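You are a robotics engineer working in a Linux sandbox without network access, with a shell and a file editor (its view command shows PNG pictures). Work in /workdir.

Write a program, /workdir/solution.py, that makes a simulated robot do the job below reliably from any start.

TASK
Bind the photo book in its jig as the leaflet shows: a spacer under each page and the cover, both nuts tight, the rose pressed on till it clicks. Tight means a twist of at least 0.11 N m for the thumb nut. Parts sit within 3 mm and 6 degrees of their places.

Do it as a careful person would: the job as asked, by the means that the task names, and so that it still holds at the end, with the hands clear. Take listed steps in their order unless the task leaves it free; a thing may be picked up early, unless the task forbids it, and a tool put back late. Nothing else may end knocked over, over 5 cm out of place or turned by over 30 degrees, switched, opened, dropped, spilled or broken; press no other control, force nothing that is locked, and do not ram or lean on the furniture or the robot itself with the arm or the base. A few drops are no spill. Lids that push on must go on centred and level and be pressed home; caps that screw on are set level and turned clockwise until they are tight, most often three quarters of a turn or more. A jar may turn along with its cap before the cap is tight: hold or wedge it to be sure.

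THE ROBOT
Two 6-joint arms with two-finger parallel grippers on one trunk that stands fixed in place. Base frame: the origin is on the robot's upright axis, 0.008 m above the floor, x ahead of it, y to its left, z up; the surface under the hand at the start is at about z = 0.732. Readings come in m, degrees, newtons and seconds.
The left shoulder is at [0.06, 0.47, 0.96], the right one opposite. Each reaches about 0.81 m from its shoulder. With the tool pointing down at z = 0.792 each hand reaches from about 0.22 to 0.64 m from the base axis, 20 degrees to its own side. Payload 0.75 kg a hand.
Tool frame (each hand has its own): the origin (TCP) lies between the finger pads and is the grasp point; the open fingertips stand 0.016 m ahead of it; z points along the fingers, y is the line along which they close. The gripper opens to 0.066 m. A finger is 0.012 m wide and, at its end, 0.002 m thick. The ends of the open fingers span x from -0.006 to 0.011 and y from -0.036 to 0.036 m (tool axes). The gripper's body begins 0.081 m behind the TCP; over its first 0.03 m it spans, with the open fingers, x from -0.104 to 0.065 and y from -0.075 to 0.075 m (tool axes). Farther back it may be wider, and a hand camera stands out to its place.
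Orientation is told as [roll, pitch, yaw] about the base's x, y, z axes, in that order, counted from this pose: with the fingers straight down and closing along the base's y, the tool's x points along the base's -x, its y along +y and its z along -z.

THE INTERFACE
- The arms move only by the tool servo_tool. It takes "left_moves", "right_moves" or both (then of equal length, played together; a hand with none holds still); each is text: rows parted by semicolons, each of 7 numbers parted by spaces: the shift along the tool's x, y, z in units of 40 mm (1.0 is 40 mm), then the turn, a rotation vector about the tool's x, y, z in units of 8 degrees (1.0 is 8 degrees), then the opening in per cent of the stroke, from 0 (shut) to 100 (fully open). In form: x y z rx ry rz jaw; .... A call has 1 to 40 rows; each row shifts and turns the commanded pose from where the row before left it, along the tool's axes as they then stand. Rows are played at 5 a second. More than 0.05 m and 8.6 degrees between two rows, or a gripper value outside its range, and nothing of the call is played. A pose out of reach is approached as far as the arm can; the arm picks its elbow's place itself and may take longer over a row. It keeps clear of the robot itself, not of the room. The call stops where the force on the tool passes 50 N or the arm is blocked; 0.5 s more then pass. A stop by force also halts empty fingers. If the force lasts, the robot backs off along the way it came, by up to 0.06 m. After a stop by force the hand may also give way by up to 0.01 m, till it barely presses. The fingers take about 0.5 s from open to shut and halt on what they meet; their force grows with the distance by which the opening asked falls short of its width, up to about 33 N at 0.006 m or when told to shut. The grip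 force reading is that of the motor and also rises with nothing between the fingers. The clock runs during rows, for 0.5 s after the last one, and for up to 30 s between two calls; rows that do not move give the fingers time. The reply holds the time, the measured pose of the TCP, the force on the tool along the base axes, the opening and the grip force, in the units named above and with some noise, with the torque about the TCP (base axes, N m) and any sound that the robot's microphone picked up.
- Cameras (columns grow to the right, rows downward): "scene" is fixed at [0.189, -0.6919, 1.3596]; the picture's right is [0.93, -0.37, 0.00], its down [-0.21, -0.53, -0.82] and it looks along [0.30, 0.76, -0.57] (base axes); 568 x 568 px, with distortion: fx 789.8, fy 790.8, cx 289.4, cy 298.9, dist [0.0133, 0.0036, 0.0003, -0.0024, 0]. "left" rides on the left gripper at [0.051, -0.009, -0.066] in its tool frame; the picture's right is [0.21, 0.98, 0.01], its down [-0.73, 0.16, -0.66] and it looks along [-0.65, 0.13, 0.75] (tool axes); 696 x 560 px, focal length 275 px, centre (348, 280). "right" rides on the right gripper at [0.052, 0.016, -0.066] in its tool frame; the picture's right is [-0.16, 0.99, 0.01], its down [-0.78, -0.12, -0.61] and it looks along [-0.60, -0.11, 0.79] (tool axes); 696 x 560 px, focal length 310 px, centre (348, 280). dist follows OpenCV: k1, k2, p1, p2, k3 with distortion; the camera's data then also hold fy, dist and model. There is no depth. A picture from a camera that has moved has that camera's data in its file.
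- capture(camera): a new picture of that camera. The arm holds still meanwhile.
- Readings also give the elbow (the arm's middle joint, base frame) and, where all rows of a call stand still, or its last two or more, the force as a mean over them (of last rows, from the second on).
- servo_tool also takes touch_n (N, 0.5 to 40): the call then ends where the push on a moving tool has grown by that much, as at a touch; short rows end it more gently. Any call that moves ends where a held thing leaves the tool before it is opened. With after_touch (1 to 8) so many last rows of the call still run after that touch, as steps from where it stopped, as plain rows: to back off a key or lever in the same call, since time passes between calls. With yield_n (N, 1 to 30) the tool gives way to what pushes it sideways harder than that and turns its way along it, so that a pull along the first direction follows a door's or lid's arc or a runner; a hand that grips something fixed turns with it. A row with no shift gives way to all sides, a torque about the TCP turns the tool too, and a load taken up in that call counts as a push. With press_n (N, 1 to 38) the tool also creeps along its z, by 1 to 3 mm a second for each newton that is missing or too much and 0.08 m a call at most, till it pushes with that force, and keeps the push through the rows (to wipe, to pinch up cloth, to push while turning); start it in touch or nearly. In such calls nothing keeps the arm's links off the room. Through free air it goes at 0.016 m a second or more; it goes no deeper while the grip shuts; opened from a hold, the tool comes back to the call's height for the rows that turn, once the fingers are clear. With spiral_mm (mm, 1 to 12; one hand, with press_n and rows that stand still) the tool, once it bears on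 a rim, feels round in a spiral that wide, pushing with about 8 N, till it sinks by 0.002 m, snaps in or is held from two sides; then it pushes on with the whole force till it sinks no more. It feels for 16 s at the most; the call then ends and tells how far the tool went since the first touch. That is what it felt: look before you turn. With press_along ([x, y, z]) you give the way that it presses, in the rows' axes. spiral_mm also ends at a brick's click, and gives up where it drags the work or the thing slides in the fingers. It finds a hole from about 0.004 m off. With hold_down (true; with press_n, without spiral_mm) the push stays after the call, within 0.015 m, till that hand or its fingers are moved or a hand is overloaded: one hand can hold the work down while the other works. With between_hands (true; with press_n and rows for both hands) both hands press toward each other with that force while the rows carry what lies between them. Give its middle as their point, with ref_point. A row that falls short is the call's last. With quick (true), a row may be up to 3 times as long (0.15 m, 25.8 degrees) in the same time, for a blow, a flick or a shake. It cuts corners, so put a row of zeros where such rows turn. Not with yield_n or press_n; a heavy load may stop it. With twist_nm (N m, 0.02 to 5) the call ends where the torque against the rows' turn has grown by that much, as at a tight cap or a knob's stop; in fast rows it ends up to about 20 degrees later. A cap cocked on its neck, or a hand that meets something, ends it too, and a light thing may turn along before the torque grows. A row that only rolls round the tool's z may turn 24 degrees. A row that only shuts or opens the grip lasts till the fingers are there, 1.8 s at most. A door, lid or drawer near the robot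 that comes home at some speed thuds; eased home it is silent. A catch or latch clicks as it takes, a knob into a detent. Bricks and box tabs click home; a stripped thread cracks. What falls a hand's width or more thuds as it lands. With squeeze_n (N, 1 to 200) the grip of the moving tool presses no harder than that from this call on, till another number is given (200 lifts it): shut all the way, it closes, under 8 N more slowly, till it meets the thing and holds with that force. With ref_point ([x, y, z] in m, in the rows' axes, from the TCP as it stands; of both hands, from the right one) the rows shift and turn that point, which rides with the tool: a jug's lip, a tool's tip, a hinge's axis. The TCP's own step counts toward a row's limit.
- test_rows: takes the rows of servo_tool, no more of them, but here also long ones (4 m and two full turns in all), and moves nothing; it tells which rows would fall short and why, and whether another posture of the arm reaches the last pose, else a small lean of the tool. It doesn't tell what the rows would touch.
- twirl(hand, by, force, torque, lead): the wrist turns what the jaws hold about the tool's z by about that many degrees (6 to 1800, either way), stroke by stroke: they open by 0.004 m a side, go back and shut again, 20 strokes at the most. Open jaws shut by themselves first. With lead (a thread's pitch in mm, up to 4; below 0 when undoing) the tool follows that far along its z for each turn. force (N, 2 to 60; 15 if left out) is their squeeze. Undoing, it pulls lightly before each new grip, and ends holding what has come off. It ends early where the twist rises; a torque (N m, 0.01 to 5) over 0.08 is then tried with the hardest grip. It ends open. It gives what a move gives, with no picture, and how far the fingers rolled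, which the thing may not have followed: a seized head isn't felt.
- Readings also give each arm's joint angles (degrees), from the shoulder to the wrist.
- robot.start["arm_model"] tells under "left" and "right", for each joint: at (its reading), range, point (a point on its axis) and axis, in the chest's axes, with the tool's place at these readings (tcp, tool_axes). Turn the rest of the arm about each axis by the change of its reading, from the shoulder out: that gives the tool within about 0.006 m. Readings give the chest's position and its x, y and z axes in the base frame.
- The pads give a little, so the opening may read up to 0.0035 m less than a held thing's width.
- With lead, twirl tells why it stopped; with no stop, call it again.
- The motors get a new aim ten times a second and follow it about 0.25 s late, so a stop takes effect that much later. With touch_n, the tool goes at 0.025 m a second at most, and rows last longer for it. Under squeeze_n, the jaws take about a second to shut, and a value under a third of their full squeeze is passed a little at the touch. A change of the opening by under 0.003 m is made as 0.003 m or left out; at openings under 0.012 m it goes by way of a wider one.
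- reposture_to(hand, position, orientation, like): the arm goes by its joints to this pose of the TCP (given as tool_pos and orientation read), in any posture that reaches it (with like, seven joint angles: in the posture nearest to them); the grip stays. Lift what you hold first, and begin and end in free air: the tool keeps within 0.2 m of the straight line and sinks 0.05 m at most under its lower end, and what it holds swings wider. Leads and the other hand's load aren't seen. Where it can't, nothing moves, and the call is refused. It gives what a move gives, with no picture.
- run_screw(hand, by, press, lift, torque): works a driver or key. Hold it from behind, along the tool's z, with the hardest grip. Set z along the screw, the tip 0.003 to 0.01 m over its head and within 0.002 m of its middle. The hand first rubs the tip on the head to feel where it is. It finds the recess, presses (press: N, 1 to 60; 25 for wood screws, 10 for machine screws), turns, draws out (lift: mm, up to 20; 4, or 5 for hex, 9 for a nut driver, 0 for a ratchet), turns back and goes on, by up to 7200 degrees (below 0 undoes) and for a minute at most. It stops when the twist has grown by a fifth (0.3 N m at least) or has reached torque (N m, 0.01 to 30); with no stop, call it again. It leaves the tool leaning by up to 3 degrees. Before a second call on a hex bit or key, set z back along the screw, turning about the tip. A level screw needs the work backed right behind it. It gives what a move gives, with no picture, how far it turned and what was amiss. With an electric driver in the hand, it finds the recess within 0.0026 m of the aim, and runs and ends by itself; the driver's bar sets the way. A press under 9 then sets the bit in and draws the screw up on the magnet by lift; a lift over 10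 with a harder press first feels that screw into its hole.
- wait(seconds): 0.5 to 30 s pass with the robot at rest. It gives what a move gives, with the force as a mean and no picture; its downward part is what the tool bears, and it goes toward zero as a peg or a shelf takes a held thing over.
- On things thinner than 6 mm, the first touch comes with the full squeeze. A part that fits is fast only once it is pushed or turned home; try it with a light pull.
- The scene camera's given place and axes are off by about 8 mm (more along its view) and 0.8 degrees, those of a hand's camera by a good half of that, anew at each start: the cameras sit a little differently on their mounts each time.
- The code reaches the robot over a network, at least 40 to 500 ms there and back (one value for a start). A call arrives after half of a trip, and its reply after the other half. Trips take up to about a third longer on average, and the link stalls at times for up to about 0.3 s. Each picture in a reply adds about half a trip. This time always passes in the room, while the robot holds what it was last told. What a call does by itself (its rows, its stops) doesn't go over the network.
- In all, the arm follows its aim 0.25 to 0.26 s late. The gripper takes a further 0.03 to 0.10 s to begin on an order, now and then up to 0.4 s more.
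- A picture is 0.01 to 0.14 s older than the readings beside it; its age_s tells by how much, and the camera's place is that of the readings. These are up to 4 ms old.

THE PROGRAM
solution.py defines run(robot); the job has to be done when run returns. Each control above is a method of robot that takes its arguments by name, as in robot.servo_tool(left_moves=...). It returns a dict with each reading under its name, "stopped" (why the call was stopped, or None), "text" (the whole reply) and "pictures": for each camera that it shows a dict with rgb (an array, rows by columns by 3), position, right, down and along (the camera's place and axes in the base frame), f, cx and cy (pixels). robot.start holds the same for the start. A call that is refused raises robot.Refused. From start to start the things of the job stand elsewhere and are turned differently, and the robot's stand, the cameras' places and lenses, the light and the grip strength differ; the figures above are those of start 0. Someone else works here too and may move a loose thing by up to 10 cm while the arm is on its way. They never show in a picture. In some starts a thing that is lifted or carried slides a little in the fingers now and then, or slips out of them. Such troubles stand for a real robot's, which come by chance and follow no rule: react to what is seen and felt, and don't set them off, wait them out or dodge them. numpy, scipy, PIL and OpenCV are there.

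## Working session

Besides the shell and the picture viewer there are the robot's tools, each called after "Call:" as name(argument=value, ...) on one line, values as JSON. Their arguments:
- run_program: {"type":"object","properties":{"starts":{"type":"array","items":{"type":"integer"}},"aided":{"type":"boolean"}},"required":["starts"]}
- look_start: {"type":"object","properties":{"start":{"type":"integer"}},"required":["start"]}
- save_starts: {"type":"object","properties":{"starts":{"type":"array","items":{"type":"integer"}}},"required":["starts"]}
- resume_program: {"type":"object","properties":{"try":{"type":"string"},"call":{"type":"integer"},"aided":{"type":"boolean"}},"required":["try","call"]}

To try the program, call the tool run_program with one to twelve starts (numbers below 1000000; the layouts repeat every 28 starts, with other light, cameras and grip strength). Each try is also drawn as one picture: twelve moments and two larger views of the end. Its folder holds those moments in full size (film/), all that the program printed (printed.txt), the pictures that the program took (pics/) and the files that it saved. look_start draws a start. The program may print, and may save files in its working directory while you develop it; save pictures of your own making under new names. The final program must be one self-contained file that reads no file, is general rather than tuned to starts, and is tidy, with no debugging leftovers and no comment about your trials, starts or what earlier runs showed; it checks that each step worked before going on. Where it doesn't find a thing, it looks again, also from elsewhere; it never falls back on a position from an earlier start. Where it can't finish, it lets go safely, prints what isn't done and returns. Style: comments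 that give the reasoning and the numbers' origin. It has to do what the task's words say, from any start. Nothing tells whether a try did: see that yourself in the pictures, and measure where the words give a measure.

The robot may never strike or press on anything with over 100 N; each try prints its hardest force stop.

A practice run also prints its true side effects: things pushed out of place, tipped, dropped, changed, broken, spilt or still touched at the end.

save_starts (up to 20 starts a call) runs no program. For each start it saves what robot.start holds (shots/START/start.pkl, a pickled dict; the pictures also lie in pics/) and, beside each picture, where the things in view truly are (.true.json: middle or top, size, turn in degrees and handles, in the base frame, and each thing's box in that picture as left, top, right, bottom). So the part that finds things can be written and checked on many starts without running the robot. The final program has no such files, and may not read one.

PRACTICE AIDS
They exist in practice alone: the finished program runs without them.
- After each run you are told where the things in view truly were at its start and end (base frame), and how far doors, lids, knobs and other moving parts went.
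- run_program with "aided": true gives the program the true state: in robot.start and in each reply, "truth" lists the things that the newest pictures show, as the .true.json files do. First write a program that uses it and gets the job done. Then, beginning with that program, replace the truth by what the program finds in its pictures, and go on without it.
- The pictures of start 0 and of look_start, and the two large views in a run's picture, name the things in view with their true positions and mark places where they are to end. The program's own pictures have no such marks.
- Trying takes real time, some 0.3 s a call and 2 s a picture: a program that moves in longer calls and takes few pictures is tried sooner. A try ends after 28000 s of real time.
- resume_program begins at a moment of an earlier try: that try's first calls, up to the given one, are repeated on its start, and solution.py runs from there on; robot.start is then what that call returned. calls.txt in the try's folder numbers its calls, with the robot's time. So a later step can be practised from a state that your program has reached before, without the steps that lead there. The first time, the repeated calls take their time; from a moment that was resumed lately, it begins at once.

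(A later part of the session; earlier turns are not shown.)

Call:
run_program(starts=[0,4,6,7,9,10,11,12,14,15,16,17], aided=true)

```text
start 0: the program ran to its end; ended at 114 s after 43 calls; force stops 0; side effects: none; picture: runs/018_start0/film.png
truly, at the start (base frame, m): spacer strip middle [0.301, 0.062, 0.733], turned 2.0 degrees; book page middle [0.51, -0.247, 0.745], turned 68.0 degrees; spacer strip middle [0.308, -0.004, 0.744], turned -2.0 degrees; book page middle [0.31, 0.158, 0.744], turned 93.0 degrees; spacer strip middle [0.306, -0.039, 0.744], turned 10.0 degrees; book page middle [0.402, 0.159, 0.744], turned -105.0 degrees; spacer strip middle [0.303, -0.063, 0.744], turned 1.0 degrees; book page middle [0.44, -0.195, 0.745], turned 86.0 degrees; spacer strip middle [0.316, -0.11, 0.744], turned 16.0 degrees; book cover middle [0.508, 0.168, 0.742], turned -8.0 degrees; thumb nut middle [0.596, -0.052, 0.737], turned -133.0 degrees; thumb nut middle [0.621, -0.22, 0.737], turned -175.0 degrees; rose button middle [0.574, -0.007, 0.739], turned -81.0 degrees; rose pot middle [0.457, 0.376, 0.746], turned -96.0 degrees; rose pot middle [0.398, 0.32, 0.746], turned -50.0 degrees; chimney middle [0.419, 0.402, 0.748], turned -111.0 degrees
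truly, at the end (base frame, m): spacer strip middle [0.301, 0.062, 0.733], turned 2.0 degrees; book page middle [0.51, -0.247, 0.745], turned 68.0 degrees; spacer strip middle [0.308, -0.004, 0.744], turned -2.0 degrees; book page middle [0.31, 0.158, 0.744], turned 93.0 degrees; spacer strip middle [0.306, -0.039, 0.744], turned 10.0 degrees; book page middle [0.402, 0.159, 0.744], turned -105.0 degrees; spacer strip middle [0.303, -0.063, 0.744], turned 1.0 degrees; book page middle [0.44, -0.195, 0.745], turned 86.0 degrees; spacer strip middle [0.316, -0.11, 0.744], turned 16.0 degrees; book cover middle [0.508, 0.168, 0.742], turned -8.0 degrees; thumb nut middle [0.596, -0.052, 0.737], turned -133.0 degrees; thumb nut middle [0.621, -0.22, 0.737], turned -175.0 degrees; rose button middle [0.574, -0.007, 0.739], turned -81.0 degrees; shop counter middle [0.295, 0.355, 0.747], turned -59.0 degrees; pink mailer left front ear middle [0.309, -0.411, 0.733], turned to -0.0 degrees (shut 90.0, open 0.0); pink mailer front wall middle [0.309, -0.507, 0.733], turned to 0.0 degrees (shut 90.0, open 0.0)
truly, parts that move: pink mailer left inner wall turns from 90 (shut) to 0 (open) degrees: -0 at the start, -0 to -0 on the way, -0 at the end; pink mailer left outer wall turns from 90 (shut) to 0 (open) degrees: -0 at the start, -0 to -0 on the way, -0 at the end; pink mailer left front ear turns from 90 (shut) to 0 (open) degrees: -0 at the start, -0 to -0 on the way, -0 at the end; pink mailer front wall turns from 90 (shut) to 0 (open) degrees: 0 at the start, 0 to 0 on the way, 0 at the end

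start 4: the program ran to its end; ended at 97 s after 43 calls; force stops 0; side effects: none; picture: runs/018_start4/film.png
truly, at the start (base frame, m): spacer strip middle [0.308, 0.045, 0.745], turned 1.0 degrees; book page middle [0.523, 0.164, 0.746], turned -97.0 degrees; spacer strip middle [0.322, 0.013, 0.745], turned 10.0 degrees; book page middle [0.323, -0.237, 0.747], turned -89.0 degrees; spacer strip middle [0.308, -0.063, 0.745], turned -2.0 degrees; book page middle [0.427, 0.182, 0.746], turned 83.0 degrees; spacer strip middle [0.313, -0.102, 0.745], turned 2.0 degrees; book page middle [0.338, 0.197, 0.746], turned -110.0 degrees; spacer strip middle [0.311, -0.144, 0.745], turned 21.0 degrees; book cover middle [0.423, -0.217, 0.747], turned 83.0 degrees; thumb nut middle [0.24, -0.212, 0.739], turned -65.0 degrees; thumb nut middle [0.502, -0.09, 0.739], turned 144.0 degrees; rose button middle [0.553, -0.118, 0.741], turned -178.0 degrees; lace reel middle [0.46, -0.388, 0.741], turned 65.0 degrees; pink mailer left inner wall middle [0.302, -0.416, 0.734], turned to -0.0 degrees (shut 90.0, open 0.0); pink mailer left wall top middle [0.312, -0.447, 0.734], turned to -0.0 degrees (shut 90.0, open 0.0)
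truly, at the end (base frame, m): spacer strip middle [0.308, 0.045, 0.745], turned 1.0 degrees; book page middle [0.523, 0.164, 0.746], turned -97.0 degrees; spacer strip middle [0.322, 0.013, 0.745], turned 10.0 degrees; book page middle [0.323, -0.237, 0.747], turned -89.0 degrees; spacer strip middle [0.308, -0.063, 0.745], turned -2.0 degrees; book page middle [0.427, 0.182, 0.746], turned 83.0 degrees; spacer strip middle [0.313, -0.102, 0.745], turned 2.0 degrees; book page middle [0.338, 0.197, 0.746], turned -110.0 degrees; spacer strip middle [0.311, -0.144, 0.745], turned 21.0 degrees; book cover middle [0.423, -0.217, 0.747], turned 83.0 degrees; thumb nut middle [0.24, -0.212, 0.739], turned -65.0 degrees; thumb nut middle [0.502, -0.09, 0.739], turned 144.0 degrees; rose button middle [0.553, -0.118, 0.741], turned -178.0 degrees; chimney middle [0.363, 0.391, 0.748], turned -114.0 degrees; shop counter middle [0.277, 0.362, 0.748], turned -70.0 degrees; pink mailer left wall top middle [0.312, -0.447, 0.734], turned to -0.0 degrees (shut 90.0, open 0.0)
truly, parts that move: pink mailer left inner wall turns from 90 (shut) to 0 (open) degrees: -0 at the start, -0 to -0 on the way, -0 at the end; pink mailer left wall top turns from 90 (shut) to 0 (open) degrees: -0 at the start, -0 to -0 on the way, -0 at the end

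start 6: the program ran to its end; ended at 112 s after 43 calls; force stops 0; side effects: none; picture: runs/018_start6/film.png
truly, at the start (base frame, m): spacer strip middle [0.321, 0.085, 0.746], turned 10.0 degrees; book page middle [0.589, 0.162, 0.758], turned -84.0 degrees; spacer strip middle [0.335, 0.037, 0.756], turned 18.0 degrees; book page middle [0.425, 0.183, 0.758], turned -88.0 degrees; spacer strip middle [0.344, 0.017, 0.756], turned 25.0 degrees; book page middle [0.538, -0.191, 0.758], turned -99.0 degrees; spacer strip middle [0.341, -0.032, 0.756], turned -1.0 degrees; book page middle [0.508, 0.175, 0.758], turned -92.0 degrees; spacer strip middle [0.357, -0.068, 0.756], turned 8.0 degrees; book cover middle [0.43, -0.194, 0.758], turned -104.0 degrees; thumb nut middle [0.62, -0.063, 0.75], turned -117.0 degrees; thumb nut middle [0.422, 0.026, 0.75], turned -135.0 degrees; rose button middle [0.502, -0.081, 0.752], turned 68.0 degrees; board rest middle [0.49, -0.189, 0.75], turned -94.0 degrees; pink mailer left inner wall middle [0.364, -0.367, 0.746], turned to -0.0 degrees (shut 90.0, open 0.0); pink mailer left wall top middle [0.373, -0.399, 0.746], turned to -0.0 degrees (shut 90.0, open 0.0)
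truly, at the end (base frame, m): spacer strip middle [0.321, 0.085, 0.746], turned 10.0 degrees; book page middle [0.589, 0.162, 0.758], turned -84.0 degrees; spacer strip middle [0.335, 0.037, 0.756], turned 18.0 degrees; book page middle [0.425, 0.183, 0.758], turned -88.0 degrees; spacer strip middle [0.344, 0.017, 0.756], turned 25.0 degrees; book page middle [0.538, -0.191, 0.758], turned -99.0 degrees; spacer strip middle [0.341, -0.032, 0.756], turned -1.0 degrees; book page middle [0.508, 0.175, 0.758], turned -92.0 degrees; spacer strip middle [0.357, -0.068, 0.756], turned 8.0 degrees; book cover middle [0.43, -0.194, 0.758], turned -104.0 degrees; thumb nut middle [0.62, -0.063, 0.75], turned -117.0 degrees; thumb nut middle [0.422, 0.026, 0.75], turned -135.0 degrees; rose button middle [0.502, -0.081, 0.752], turned 68.0 degrees; shop counter middle [0.381, 0.436, 0.761], turned -138.0 degrees; pink mailer left front ear middle [0.31, -0.465, 0.746], turned to -0.0 degrees (shut 90.0, open 0.0); pink mailer left outer wall middle [0.382, -0.432, 0.746], turned to -0.0 degrees (shut 90.0, open 0.0)
truly, parts that move: pink mailer left inner wall turns from 90 (shut) to 0 (open) degrees: -0 at the start, -0 to -0 on the way, -0 at the end; pink mailer left wall top turns from 90 (shut) to 0 (open) degrees: -0 at the start, -0 to -0 on the way, -0 at the end; pink mailer left front ear turns from 90 (shut) to 0 (open) degrees: -0 at the start, -0 to -0 on the way, -0 at the end; pink mailer left outer wall turns from 90 (shut) to 0 (open) degrees: -0 at the start, -0 to -0 on the way, -0 at the end

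start 7: the program ran to its end; ended at 96 s after 43 calls; force stops 0; side effects: none; picture: runs/018_start7/film.png
truly, at the start (base frame, m): spacer strip middle [0.306, 0.159, 0.757], turned -4.0 degrees; book page middle [0.487, 0.262, 0.757], turned 74.0 degrees; spacer strip middle [0.31, 0.102, 0.757], turned 16.0 degrees; book page middle [0.394, -0.121, 0.757], turned -70.0 degrees; spacer strip middle [0.32, 0.073, 0.757], turned 14.0 degrees; book page middle [0.478, -0.103, 0.757], turned 93.0 degrees; spacer strip middle [0.33, 0.028, 0.757], turned 12.0 degrees; book page middle [0.4, 0.261, 0.757], turned 72.0 degrees; spacer strip middle [0.328, -0.015, 0.757], turned 12.0 degrees; book cover middle [0.575, 0.253, 0.758], turned -86.0 degrees; thumb nut middle [0.416, 0.085, 0.75], turned -78.0 degrees; thumb nut middle [0.602, 0.022, 0.75], turned 170.0 degrees; rose button middle [0.47, -0.023, 0.752], turned -4.0 degrees; board rest middle [0.439, -0.113, 0.749], turned -77.0 degrees; board rest middle [0.322, 0.059, 0.75], turned 21.0 degrees; pink mailer left inner wall middle [0.281, -0.296, 0.746], turned to -0.0 degrees (shut 90.0, open 0.0)
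truly, at the end (base frame, m): spacer strip middle [0.306, 0.159, 0.757], turned -4.0 degrees; book page middle [0.487, 0.262, 0.757], turned 74.0 degrees; spacer strip middle [0.31, 0.102, 0.757], turned 16.0 degrees; book page middle [0.394, -0.121, 0.757], turned -70.0 degrees; spacer strip middle [0.32, 0.073, 0.757], turned 14.0 degrees; book page middle [0.478, -0.103, 0.757], turned 93.0 degrees; spacer strip middle [0.33, 0.028, 0.757], turned 12.0 degrees; book page middle [0.4, 0.261, 0.757], turned 72.0 degrees; spacer strip middle [0.328, -0.015, 0.757], turned 12.0 degrees; book cover middle [0.575, 0.253, 0.758], turned -86.0 degrees; thumb nut middle [0.416, 0.085, 0.75], turned -78.0 degrees; thumb nut middle [0.602, 0.022, 0.75], turned 170.0 degrees; rose button middle [0.47, -0.023, 0.752], turned -4.0 degrees; dress form middle [0.305, 0.38, 0.76], turned -59.0 degrees; pink mailer front wall middle [0.315, -0.486, 0.746], turned to 0.0 degrees (shut 90.0, open 0.0); pink mailer left front ear middle [0.261, -0.406, 0.746], turned to -0.0 degrees (shut 90.0, open 0.0)
truly, parts that move: pink mailer left inner wall turns from 90 (shut) to 0 (open) degrees: -0 at the start, -0 to -0 on the way, -0 at the end; pink mailer left lid wing turns from 90 (shut) to 0 (open) degrees: 0 at the start, 0 to 0 on the way, 0 at the end; pink mailer left back ear turns from 90 (shut) to 0 (open) degrees: 0 at the start, 0 to 0 on the way, 0 at the end; pink mailer front wall turns from 90 (shut) to 0 (open) degrees: 0 at the start, 0 to 0 on the way, 0 at the end; pink mailer left front ear turns from 90 (shut) to 0 (open) degrees: -0 at the start, -0 to -0 on the way, -0 at the end

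start 9: the program ran to its end; ended at 113 s after 43 calls; force stops 0; side effects: none; picture: runs/018_start9/film.png
truly, at the start (base frame, m): spacer strip middle [0.347, 0.021, 0.756], turned 16.0 degrees; book page middle [0.458, -0.22, 0.757], turned -82.0 degrees; spacer strip middle [0.349, -0.032, 0.756], turned 10.0 degrees; book page middle [0.376, -0.243, 0.757], turned 103.0 degrees; spacer strip middle [0.34, -0.052, 0.756], turned 10.0 degrees; book page middle [0.411, 0.118, 0.757], turned 83.0 degrees; spacer strip middle [0.353, -0.085, 0.756], turned 11.0 degrees; book page middle [0.486, 0.122, 0.757], turned -95.0 degrees; spacer strip middle [0.357, -0.147, 0.756], turned 7.0 degrees; book cover middle [0.331, 0.12, 0.757], turned 90.0 degrees; thumb nut middle [0.585, -0.205, 0.75], turned 38.0 degrees; thumb nut middle [0.551, -0.071, 0.75], turned -53.0 degrees; rose button middle [0.6, -0.15, 0.752], turned 53.0 degrees; board rest middle [0.407, 0.117, 0.748], turned -88.0 degrees; board rest middle [0.416, -0.235, 0.749], turned -72.0 degrees; dress form middle [0.286, 0.287, 0.76], turned -75.0 degrees
truly, at the end (base frame, m): spacer strip middle [0.347, 0.021, 0.756], turned 16.0 degrees; book page middle [0.458, -0.22, 0.757], turned -82.0 degrees; spacer strip middle [0.349, -0.032, 0.756], turned 10.0 degrees; book page middle [0.376, -0.243, 0.757], turned 103.0 degrees; spacer strip middle [0.34, -0.052, 0.756], turned 10.0 degrees; book page middle [0.411, 0.118, 0.757], turned 83.0 degrees; spacer strip middle [0.353, -0.085, 0.756], turned 11.0 degrees; book page middle [0.486, 0.122, 0.757], turned -95.0 degrees; spacer strip middle [0.357, -0.147, 0.756], turned 7.0 degrees; book cover middle [0.331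, 0.12, 0.757], turned 90.0 degrees; thumb nut middle [0.585, -0.205, 0.75], turned 38.0 degrees; thumb nut middle [0.551, -0.071, 0.75], turned -53.0 degrees; rose button middle [0.6, -0.15, 0.752], turned 53.0 degrees; chimney middle [0.348, 0.368, 0.761], turned -130.0 degrees; pink mailer left wall top middle [0.336, -0.455, 0.745], turned to -0.0 degrees (shut 90.0, open 0.0); pink mailer left inner wall middle [0.324, -0.425, 0.745], turned to -0.0 degrees (shut 90.0, open 0.0)
truly, parts that move: pink mailer left wall top turns from 90 (shut) to 0 (open) degrees: -0 at the start, -0 to -0 on the way, -0 at the end; pink mailer left inner wall turns from 90 (shut) to 0 (open) degrees: -0 at the start, -0 to -0 on the way, -0 at the end

start 10: the program ran to its end; ended at 100 s after 43 calls; force stops 0; side effects: none; picture: runs/018_start10/film.png
truly, at the start (base frame, m): spacer strip middle [0.374, -0.008, 0.739], turned 1.0 degrees; book page middle [0.563, 0.072, 0.744], turned 72.0 degrees; spacer strip middle [0.375, -0.054, 0.739], turned 1.0 degrees; book page middle [0.511, -0.308, 0.744], turned -105.0 degrees; spacer strip middle [0.384, -0.104, 0.738], turned -18.0 degrees; book page middle [0.422, -0.307, 0.744], turned -110.0 degrees; spacer strip middle [0.388, -0.15, 0.738], turned 12.0 degrees; book page middle [0.473, 0.098, 0.744], turned -109.0 degrees; spacer strip middle [0.384, -0.171, 0.738], turned 10.0 degrees; book cover middle [0.397, 0.127, 0.744], turned 77.0 degrees; thumb nut middle [0.608, -0.215, 0.736], turned 177.0 degrees; thumb nut middle [0.585, -0.102, 0.736], turned 20.0 degrees; rose button middle [0.609, -0.296, 0.738], turned 179.0 degrees; board rest middle [0.464, -0.308, 0.736],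 turned -96.0 degrees; pink mailer left inner wall middle [0.456, -0.438, 0.732], turned to -0.0 degrees (shut 90.0, open 0.0); lace reel middle [0.561, -0.449, 0.739], turned 159.0 degrees
truly, at the end (base frame, m): spacer strip middle [0.374, -0.008, 0.739], turned 1.0 degrees; book page middle [0.563, 0.072, 0.744], turned 72.0 degrees; spacer strip middle [0.375, -0.054, 0.739], turned 1.0 degrees; book page middle [0.511, -0.308, 0.744], turned -105.0 degrees; spacer strip middle [0.384, -0.104, 0.738], turned -18.0 degrees; book page middle [0.422, -0.307, 0.744], turned -110.0 degrees; spacer strip middle [0.388, -0.15, 0.738], turned 12.0 degrees; book page middle [0.473, 0.098, 0.744], turned -109.0 degrees; spacer strip middle [0.384, -0.171, 0.738], turned 10.0 degrees; book cover middle [0.397, 0.127, 0.744], turned 77.0 degrees; thumb nut middle [0.608, -0.215, 0.736], turned 177.0 degrees; thumb nut middle [0.585, -0.102, 0.736], turned 20.0 degrees; rose button middle [0.609, -0.296, 0.738], turned 179.0 degrees; pink mailer left front ear middle [0.348, -0.465, 0.732], turned to -0.0 degrees (shut 90.0, open 0.0); pink mailer front wall middle [0.297, -0.546, 0.732], turned to 0.0 degrees (shut 90.0, open 0.0); pink mailer left outer wall middle [0.421, -0.495, 0.732], turned to -0.0 degrees (shut 90.0, open 0.0)
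truly, parts that move: pink mailer left inner wall turns from 90 (shut) to 0 (open) degrees: -0 at the start, -0 to -0 on the way, -0 at the end; pink mailer left front ear turns from 90 (shut) to 0 (open) degrees: -0 at the start, -0 to -0 on the way, -0 at the end; pink mailer front wall turns from 90 (shut) to 0 (open) degrees: 0 at the start, 0 to 0 on the way, 0 at the end; pink mailer left outer wall turns from 90 (shut) to 0 (open) degrees: -0 at the start, -0 to -0 on the way, -0 at the end

start 11: the program ran to its end; ended at 99 s after 43 calls; force stops 0; side effects: none; picture: runs/018_start11/film.png
truly, at the start (base frame, m): spacer strip middle [0.371, -0.041, 0.753], turned 20.0 degrees; book page middle [0.517, -0.353, 0.755], turned 105.0 degrees; spacer strip middle [0.357, -0.081, 0.753], turned 16.0 degrees; book page middle [0.398, 0.067, 0.755], turned -89.0 degrees; spacer strip middle [0.379, -0.144, 0.753], turned 8.0 degrees; book page middle [0.588, 0.066, 0.755], turned 97.0 degrees; spacer strip middle [0.369, -0.187, 0.753], turned 5.0 degrees; book page middle [0.494, 0.061, 0.755], turned -82.0 degrees; spacer strip middle [0.373, -0.235, 0.751], turned 5.0 degrees; book cover middle [0.428, -0.366, 0.755], turned -68.0 degrees; thumb nut middle [0.316, -0.293, 0.747], turned 132.0 degrees; thumb nut middle [0.276, -0.184, 0.747], turned 170.0 degrees; rose button middle [0.614, -0.128, 0.749], turned 78.0 degrees; dress form middle [0.388, 0.196, 0.757], turned -130.0 degrees; board rest middle [0.493, 0.066, 0.747], turned -93.0 degrees; board rest middle [0.357, -0.129, 0.746], turned -14.0 degrees
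truly, at the end (base frame, m): spacer strip middle [0.371, -0.041, 0.753], turned 20.0 degrees; book page middle [0.517, -0.353, 0.755], turned 105.0 degrees; spacer strip middle [0.357, -0.081, 0.753], turned 16.0 degrees; book page middle [0.398, 0.067, 0.755], turned -89.0 degrees; spacer strip middle [0.379, -0.144, 0.753], turned 8.0 degrees; book page middle [0.588, 0.066, 0.755], turned 97.0 degrees; spacer strip middle [0.369, -0.187, 0.753], turned 5.0 degrees; book page middle [0.494, 0.061, 0.755], turned -82.0 degrees; spacer strip middle [0.373, -0.235, 0.751], turned 5.0 degrees; book cover middle [0.428, -0.366, 0.755], turned -68.0 degrees; thumb nut middle [0.316, -0.293, 0.747], turned 132.0 degrees; thumb nut middle [0.276, -0.184, 0.747], turned 170.0 degrees; rose button middle [0.614, -0.128, 0.749], turned 78.0 degrees; pink mailer left inner wall middle [0.372, -0.503, 0.743], turned to -0.0 degrees (shut 90.0, open 0.0); pink mailer left wall top middle [0.372, -0.536, 0.743], turned to -0.0 degrees (shut 90.0, open 0.0); pink mailer left front ear middle [0.295, -0.584, 0.743], turned to -0.0 degrees (shut 90.0, open 0.0)
truly, parts that move: pink mailer left front ear turns from 90 (shut) to 0 (open) degrees: -0 at the start, -0 to -0 on the way, -0 at the end; pink mailer left inner wall turns from 90 (shut) to 0 (open) degrees: -0 at the start, -0 to -0 on the way, -0 at the end; pink mailer left wall top turns from 90 (shut) to 0 (open) degrees: -0 at the start, -0 to -0 on the way, -0 at the end

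start 12: the program ran to its end; ended at 105 s after 43 calls; force stops 0; side effects: none; picture: runs/018_start12/film.png
truly, at the start (base frame, m): spacer strip middle [0.388, 0.135, 0.758], turned -15.0 degrees; book page middle [0.458, -0.137, 0.761], turned 92.0 degrees; spacer strip middle [0.372, 0.105, 0.759], turned -18.0 degrees; book page middle [0.511, 0.238, 0.761], turned 102.0 degrees; spacer strip middle [0.361, 0.073, 0.759], turned -10.0 degrees; book page middle [0.363, -0.14, 0.761], turned -99.0 degrees; spacer strip middle [0.362, 0.023, 0.759], turned -11.0 degrees; book page middle [0.418, 0.227, 0.761], turned -65.0 degrees; spacer strip middle [0.349, -0.018, 0.759], turned -8.0 degrees; book cover middle [0.591, 0.25, 0.762], turned -85.0 degrees; thumb nut middle [0.535, -0.072, 0.753], turned 70.0 degrees; thumb nut middle [0.587, -0.05, 0.753], turned 23.0 degrees; rose button middle [0.562, -0.142, 0.755], turned 85.0 degrees; board rest middle [0.414, -0.141, 0.752], turned -90.0 degrees; board rest middle [0.348, 0.061, 0.752], turned -9.0 degrees; pink mailer left inner wall middle [0.423, -0.286, 0.749], turned to -0.0 degrees (shut 90.0, open 0.0)
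truly, at the end (base frame, m): spacer strip middle [0.388, 0.135, 0.758], turned -15.0 degrees; book page middle [0.458, -0.137, 0.761], turned 92.0 degrees; spacer strip middle [0.372, 0.105, 0.759], turned -18.0 degrees; book page middle [0.511, 0.238, 0.761], turned 102.0 degrees; spacer strip middle [0.361, 0.073, 0.759], turned -10.0 degrees; book page middle [0.363, -0.14, 0.761], turned -99.0 degrees; spacer strip middle [0.362, 0.023, 0.759], turned -11.0 degrees; book page middle [0.418, 0.227, 0.761], turned -65.0 degrees; spacer strip middle [0.349, -0.018, 0.759], turned -8.0 degrees; book cover middle [0.591, 0.25, 0.762], turned -85.0 degrees; thumb nut middle [0.535, -0.072, 0.753], turned 70.0 degrees; thumb nut middle [0.587, -0.05, 0.753], turned 23.0 degrees; rose button middle [0.562, -0.142, 0.755], turned 85.0 degrees; pink mailer front wall middle [0.326, -0.453, 0.749], turned to 0.0 degrees (shut 90.0, open 0.0); shop counter middle [0.401, 0.44, 0.763], turned -75.0 degrees; pink mailer left front ear middle [0.337, -0.358, 0.749], turned to -0.0 degrees (shut 90.0, open 0.0)
truly, parts that move: pink mailer left inner wall turns from 90 (shut) to 0 (open) degrees: -0 at the start, -0 to -0 on the way, -0 at the end; pink mailer left wall top turns from 90 (shut) to 0 (open) degrees: -0 at the start, -0 to -0 on the way, -0 at the end; pink mailer left front ear turns from 90 (shut) to 0 (open) degrees: -0 at the start, -0 to -0 on the way, -0 at the end; pink mailer front wall turns from 90 (shut) to 0 (open) degrees: 0 at the start, 0 to 0 on the way, 0 at the end

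start 14: the program ran to its end; ended at 97 s after 43 calls; force stops 0; side effects: none; picture: runs/018_start14/film.png
truly, at the start (base frame, m): spacer strip middle [0.33, 0.115, 0.74], turned -20.0 degrees; book page middle [0.302, 0.224, 0.751], turned 81.0 degrees; spacer strip middle [0.314, 0.07, 0.749], turned -20.0 degrees; book page middle [0.423, -0.188, 0.75], turned -77.0 degrees; spacer strip middle [0.3, 0.046, 0.75], turned -33.0 degrees; book page middle [0.325, -0.207, 0.75], turned -82.0 degrees; spacer strip middle [0.278, -0.004, 0.75], turned -27.0 degrees; book page middle [0.383, 0.21, 0.751], turned -92.0 degrees; spacer strip middle [0.266, -0.064, 0.747], turned -20.0 degrees; book cover middle [0.489, 0.196, 0.752], turned -81.0 degrees; thumb nut middle [0.531, 0.129, 0.743], turned 129.0 degrees; thumb nut middle [0.534, -0.002, 0.743], turned -176.0 degrees; rose button middle [0.528, -0.04, 0.745], turned 83.0 degrees; board rest middle [0.376, -0.199, 0.742], turned -84.0 degrees; lace reel middle [0.503, -0.282, 0.746], turned 67.0 degrees; board rest middle [0.3, -0.016, 0.743], turned 12.0 degrees
truly, at the end (base frame, m): spacer strip middle [0.33, 0.115, 0.74], turned -20.0 degrees; book page middle [0.302, 0.224, 0.751], turned 81.0 degrees; spacer strip middle [0.314, 0.07, 0.749], turned -20.0 degrees; book page middle [0.423, -0.188, 0.75], turned -77.0 degrees; spacer strip middle [0.3, 0.046, 0.75], turned -33.0 degrees; book page middle [0.325, -0.207, 0.75], turned -82.0 degrees; spacer strip middle [0.278, -0.004, 0.75], turned -27.0 degrees; book page middle [0.383, 0.21, 0.751], turned -92.0 degrees; spacer strip middle [0.266, -0.064, 0.747], turned -20.0 degrees; book cover middle [0.489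, 0.196, 0.752], turned -81.0 degrees; thumb nut middle [0.531, 0.129, 0.743], turned 129.0 degrees; thumb nut middle [0.534, -0.002, 0.743], turned -176.0 degrees; rose button middle [0.528, -0.04, 0.745], turned 83.0 degrees; pink mailer back wall middle [0.326, -0.483, 0.739], turned to -0.0 degrees (shut 90.0, open 0.0); pink mailer left back ear middle [0.276, -0.4, 0.739], turned to 0.0 degrees (shut 90.0, open 0.0); pink mailer middle [0.257, -0.523, 0.739], turned -59.0 degrees
truly, parts that move: pink mailer left lid wing turns from 90 (shut) to 0 (open) degrees: 0 at the start, 0 to 0 on the way, 0 at the end; pink mailer back wall turns from 90 (shut) to 0 (open) degrees: -0 at the start, -0 to -0 on the way, -0 at the end; pink mailer left back ear turns from 90 (shut) to 0 (open) degrees: 0 at the start, 0 to 0 on the way, 0 at the end

start 15: the program ran to its end; ended at 108 s after 43 calls; force stops 0; side effects: none; picture: runs/018_start15/film.png
truly, at the start (base frame, m): spacer strip middle [0.291, -0.018, 0.745], turned -2.0 degrees; book page middle [0.321, 0.107, 0.745], turned -85.0 degrees; spacer strip middle [0.31, -0.064, 0.745], turned 28.0 degrees; book page middle [0.398, 0.105, 0.745], turned 100.0 degrees; spacer strip middle [0.304, -0.099, 0.745], turned 12.0 degrees; book page middle [0.478, 0.094, 0.745], turned -88.0 degrees; spacer strip middle [0.318, -0.126, 0.745], turned 17.0 degrees; book page middle [0.372, -0.299, 0.745], turned -95.0 degrees; spacer strip middle [0.323, -0.16, 0.745], turned 11.0 degrees; book cover middle [0.291, -0.287, 0.746], turned -93.0 degrees; thumb nut middle [0.482, -0.21, 0.738], turned 150.0 degrees; thumb nut middle [0.589, -0.199, 0.738], turned -84.0 degrees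; rose button middle [0.573, -0.053, 0.74], turned -97.0 degrees; board rest middle [0.398, 0.102, 0.737], turned -93.0 degrees; board rest middle [0.309, -0.094, 0.737], turned 10.0 degrees; dress form middle [0.376, 0.206, 0.749], turned -91.0 degrees
truly, at the end (base frame, m): spacer strip middle [0.291, -0.018, 0.745], turned -2.0 degrees; book page middle [0.321, 0.107, 0.745], turned -85.0 degrees; spacer strip middle [0.31, -0.064, 0.745], turned 28.0 degrees; book page middle [0.398, 0.105, 0.745], turned 100.0 degrees; spacer strip middle [0.304, -0.099, 0.745], turned 12.0 degrees; book page middle [0.478, 0.094, 0.745], turned -88.0 degrees; spacer strip middle [0.318, -0.126, 0.745], turned 17.0 degrees; book page middle [0.372, -0.299, 0.745], turned -95.0 degrees; spacer strip middle [0.323, -0.16, 0.745], turned 11.0 degrees; book cover middle [0.291, -0.287, 0.746], turned -93.0 degrees; thumb nut middle [0.482, -0.21, 0.738], turned 150.0 degrees; thumb nut middle [0.589, -0.199, 0.738], turned -84.0 degrees; rose button middle [0.573, -0.053, 0.74], turned -97.0 degrees; pink mailer left inner wall middle [0.242, -0.448, 0.733], turned to -0.0 degrees (shut 90.0, open 0.0); pink mailer left wall top middle [0.248, -0.481, 0.733], turned to -0.0 degrees (shut 90.0, open 0.0); pink mailer left back ear middle [0.334, -0.512, 0.733], turned to 0.0 degrees (shut 90.0, open 0.0)
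truly, parts that move: pink mailer left inner wall turns from 90 (shut) to 0 (open) degrees: -0 at the start, -0 to -0 on the way, -0 at the end; pink mailer left wall top turns from 90 (shut) to 0 (open) degrees: -0 at the start, -0 to -0 on the way, -0 at the end; pink mailer left back ear turns from 90 (shut) to 0 (open) degrees: 0 at the start, 0 to 0 on the way, 0 at the end

start 16: the program ran to its end; ended at 110 s after 43 calls; force stops 0; side effects: none; picture: runs/018_start16/film.png
truly, at the start (base frame, m): spacer strip middle [0.372, 0.101, 0.751], turned -1.0 degrees; book page middle [0.476, -0.188, 0.752], turned -56.0 degrees; spacer strip middle [0.374, 0.019, 0.751], turned -15.0 degrees; book page middle [0.366, 0.217, 0.753], turned 78.0 degrees; spacer strip middle [0.363, -0.016, 0.751], turned 5.0 degrees; book page middle [0.396, -0.23, 0.752], turned -36.0 degrees; spacer strip middle [0.39, -0.046, 0.751], turned 18.0 degrees; book page middle [0.551, 0.212, 0.753], turned 87.0 degrees; spacer strip middle [0.376, -0.115, 0.741], turned -1.0 degrees; book cover middle [0.452, 0.215, 0.754], turned 90.0 degrees; thumb nut middle [0.618, 0.038, 0.745], turned 130.0 degrees; thumb nut middle [0.594, -0.004, 0.745], turned 51.0 degrees; rose button middle [0.48, -0.072, 0.747], turned 87.0 degrees; board rest middle [0.374, 0.015, 0.744], turned -2.0 degrees; board rest middle [0.436, -0.206, 0.744], turned -63.0 degrees; dress form middle [0.355, 0.348, 0.755], turned -126.0 degrees
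truly, at the end (base frame, m): spacer strip middle [0.372, 0.101, 0.751], turned -1.0 degrees; book page middle [0.476, -0.188, 0.752], turned -56.0 degrees; spacer strip middle [0.374, 0.019, 0.751], turned -15.0 degrees; book page middle [0.366, 0.217, 0.753], turned 78.0 degrees; spacer strip middle [0.363, -0.016, 0.751], turned 5.0 degrees; book page middle [0.396, -0.23, 0.752], turned -36.0 degrees; spacer strip middle [0.39, -0.046, 0.751], turned 18.0 degrees; book page middle [0.551, 0.212, 0.753], turned 87.0 degrees; spacer strip middle [0.376, -0.115, 0.741], turned -1.0 degrees; book cover middle [0.452, 0.215, 0.754], turned 90.0 degrees; thumb nut middle [0.618, 0.038, 0.745], turned 130.0 degrees; thumb nut middle [0.594, -0.004, 0.745], turned 51.0 degrees; rose button middle [0.48, -0.072, 0.747], turned 87.0 degrees; shop counter middle [0.335, 0.4, 0.755], turned -49.0 degrees; dress form middle [0.355, 0.348, 0.755], turned -126.0 degrees; pink mailer left front ear middle [0.401, -0.417, 0.74], turned to -0.0 degrees (shut 90.0, open 0.0)
truly, parts that move: pink mailer left inner wall turns from 90 (shut) to 0 (open) degrees: -0 at the start, -0 to -0 on the way, -0 at the end; pink mailer left wall top turns from 90 (shut) to 0 (open) degrees: -0 at the start, -0 to -0 on the way, -0 at the end; pink mailer left front ear turns from 90 (shut) to 0 (open) degrees: -0 at the start, -0 to -0 on the way, -0 at the end

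start 17: the program ran to its end; ended at 100 s after 43 calls; force stops 0; side effects: none; picture: runs/018_start17/film.png
truly, at the start (base frame, m): spacer strip middle [0.287, 0.198, 0.746], turned -7.0 degrees; book page middle [0.526, 0.259, 0.748], turned 73.0 degrees; spacer strip middle [0.292, 0.164, 0.746], turned 9.0 degrees; book page middle [0.43, 0.281, 0.748], turned -110.0 degrees; spacer strip middle [0.298, 0.089, 0.746], turned 16.0 degrees; book page middle [0.429, -0.093, 0.748], turned -74.0 degrees; spacer strip middle [0.299, 0.045, 0.746], turned 8.0 degrees; book page middle [0.339, 0.291, 0.748], turned 83.0 degrees; spacer strip middle [0.301, 0.021, 0.746], turned 1.0 degrees; book cover middle [0.345, -0.126, 0.748], turned -70.0 degrees; thumb nut middle [0.506, -0.058, 0.74], turned 112.0 degrees; thumb nut middle [0.262, -0.048, 0.74], turned -142.0 degrees; rose button middle [0.48, -0.025, 0.742], turned 53.0 degrees; board rest middle [0.389, -0.109, 0.74], turned -69.0 degrees; pink mailer left inner wall middle [0.42, -0.237, 0.736], turned to -0.0 degrees (shut 90.0, open 0.0); lace reel middle [0.478, -0.195, 0.744], turned 134.0 degrees
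truly, at the end (base frame, m): spacer strip middle [0.287, 0.198, 0.746], turned -7.0 degrees; book page middle [0.526, 0.259, 0.748], turned 73.0 degrees; spacer strip middle [0.292, 0.164, 0.746], turned 9.0 degrees; book page middle [0.43, 0.281, 0.748], turned -110.0 degrees; spacer strip middle [0.298, 0.089, 0.746], turned 16.0 degrees; book page middle [0.429, -0.093, 0.748], turned -74.0 degrees; spacer strip middle [0.299, 0.045, 0.746], turned 8.0 degrees; book page middle [0.339, 0.291, 0.748], turned 83.0 degrees; spacer strip middle [0.301, 0.021, 0.746], turned 1.0 degrees; book cover middle [0.345, -0.126, 0.748], turned -70.0 degrees; thumb nut middle [0.506, -0.058, 0.74], turned 112.0 degrees; thumb nut middle [0.262, -0.048, 0.74], turned -142.0 degrees; rose button middle [0.48, -0.025, 0.742], turned 53.0 degrees; shop counter middle [0.257, 0.473, 0.75], turned -121.0 degrees; chimney middle [0.367, 0.505, 0.752], turned -45.0 degrees; rose pot middle [0.376, 0.427, 0.749], turned -87.0 degrees
truly, parts that move: pink mailer left inner wall turns from 90 (shut) to 0 (open) degrees: -0 at the start, -0 to -0 on the way, -0 at the end; pink mailer left wall top turns from 90 (shut) to 0 (open) degrees: -0 at the start, -0 to -0 on the way, -0 at the end
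```

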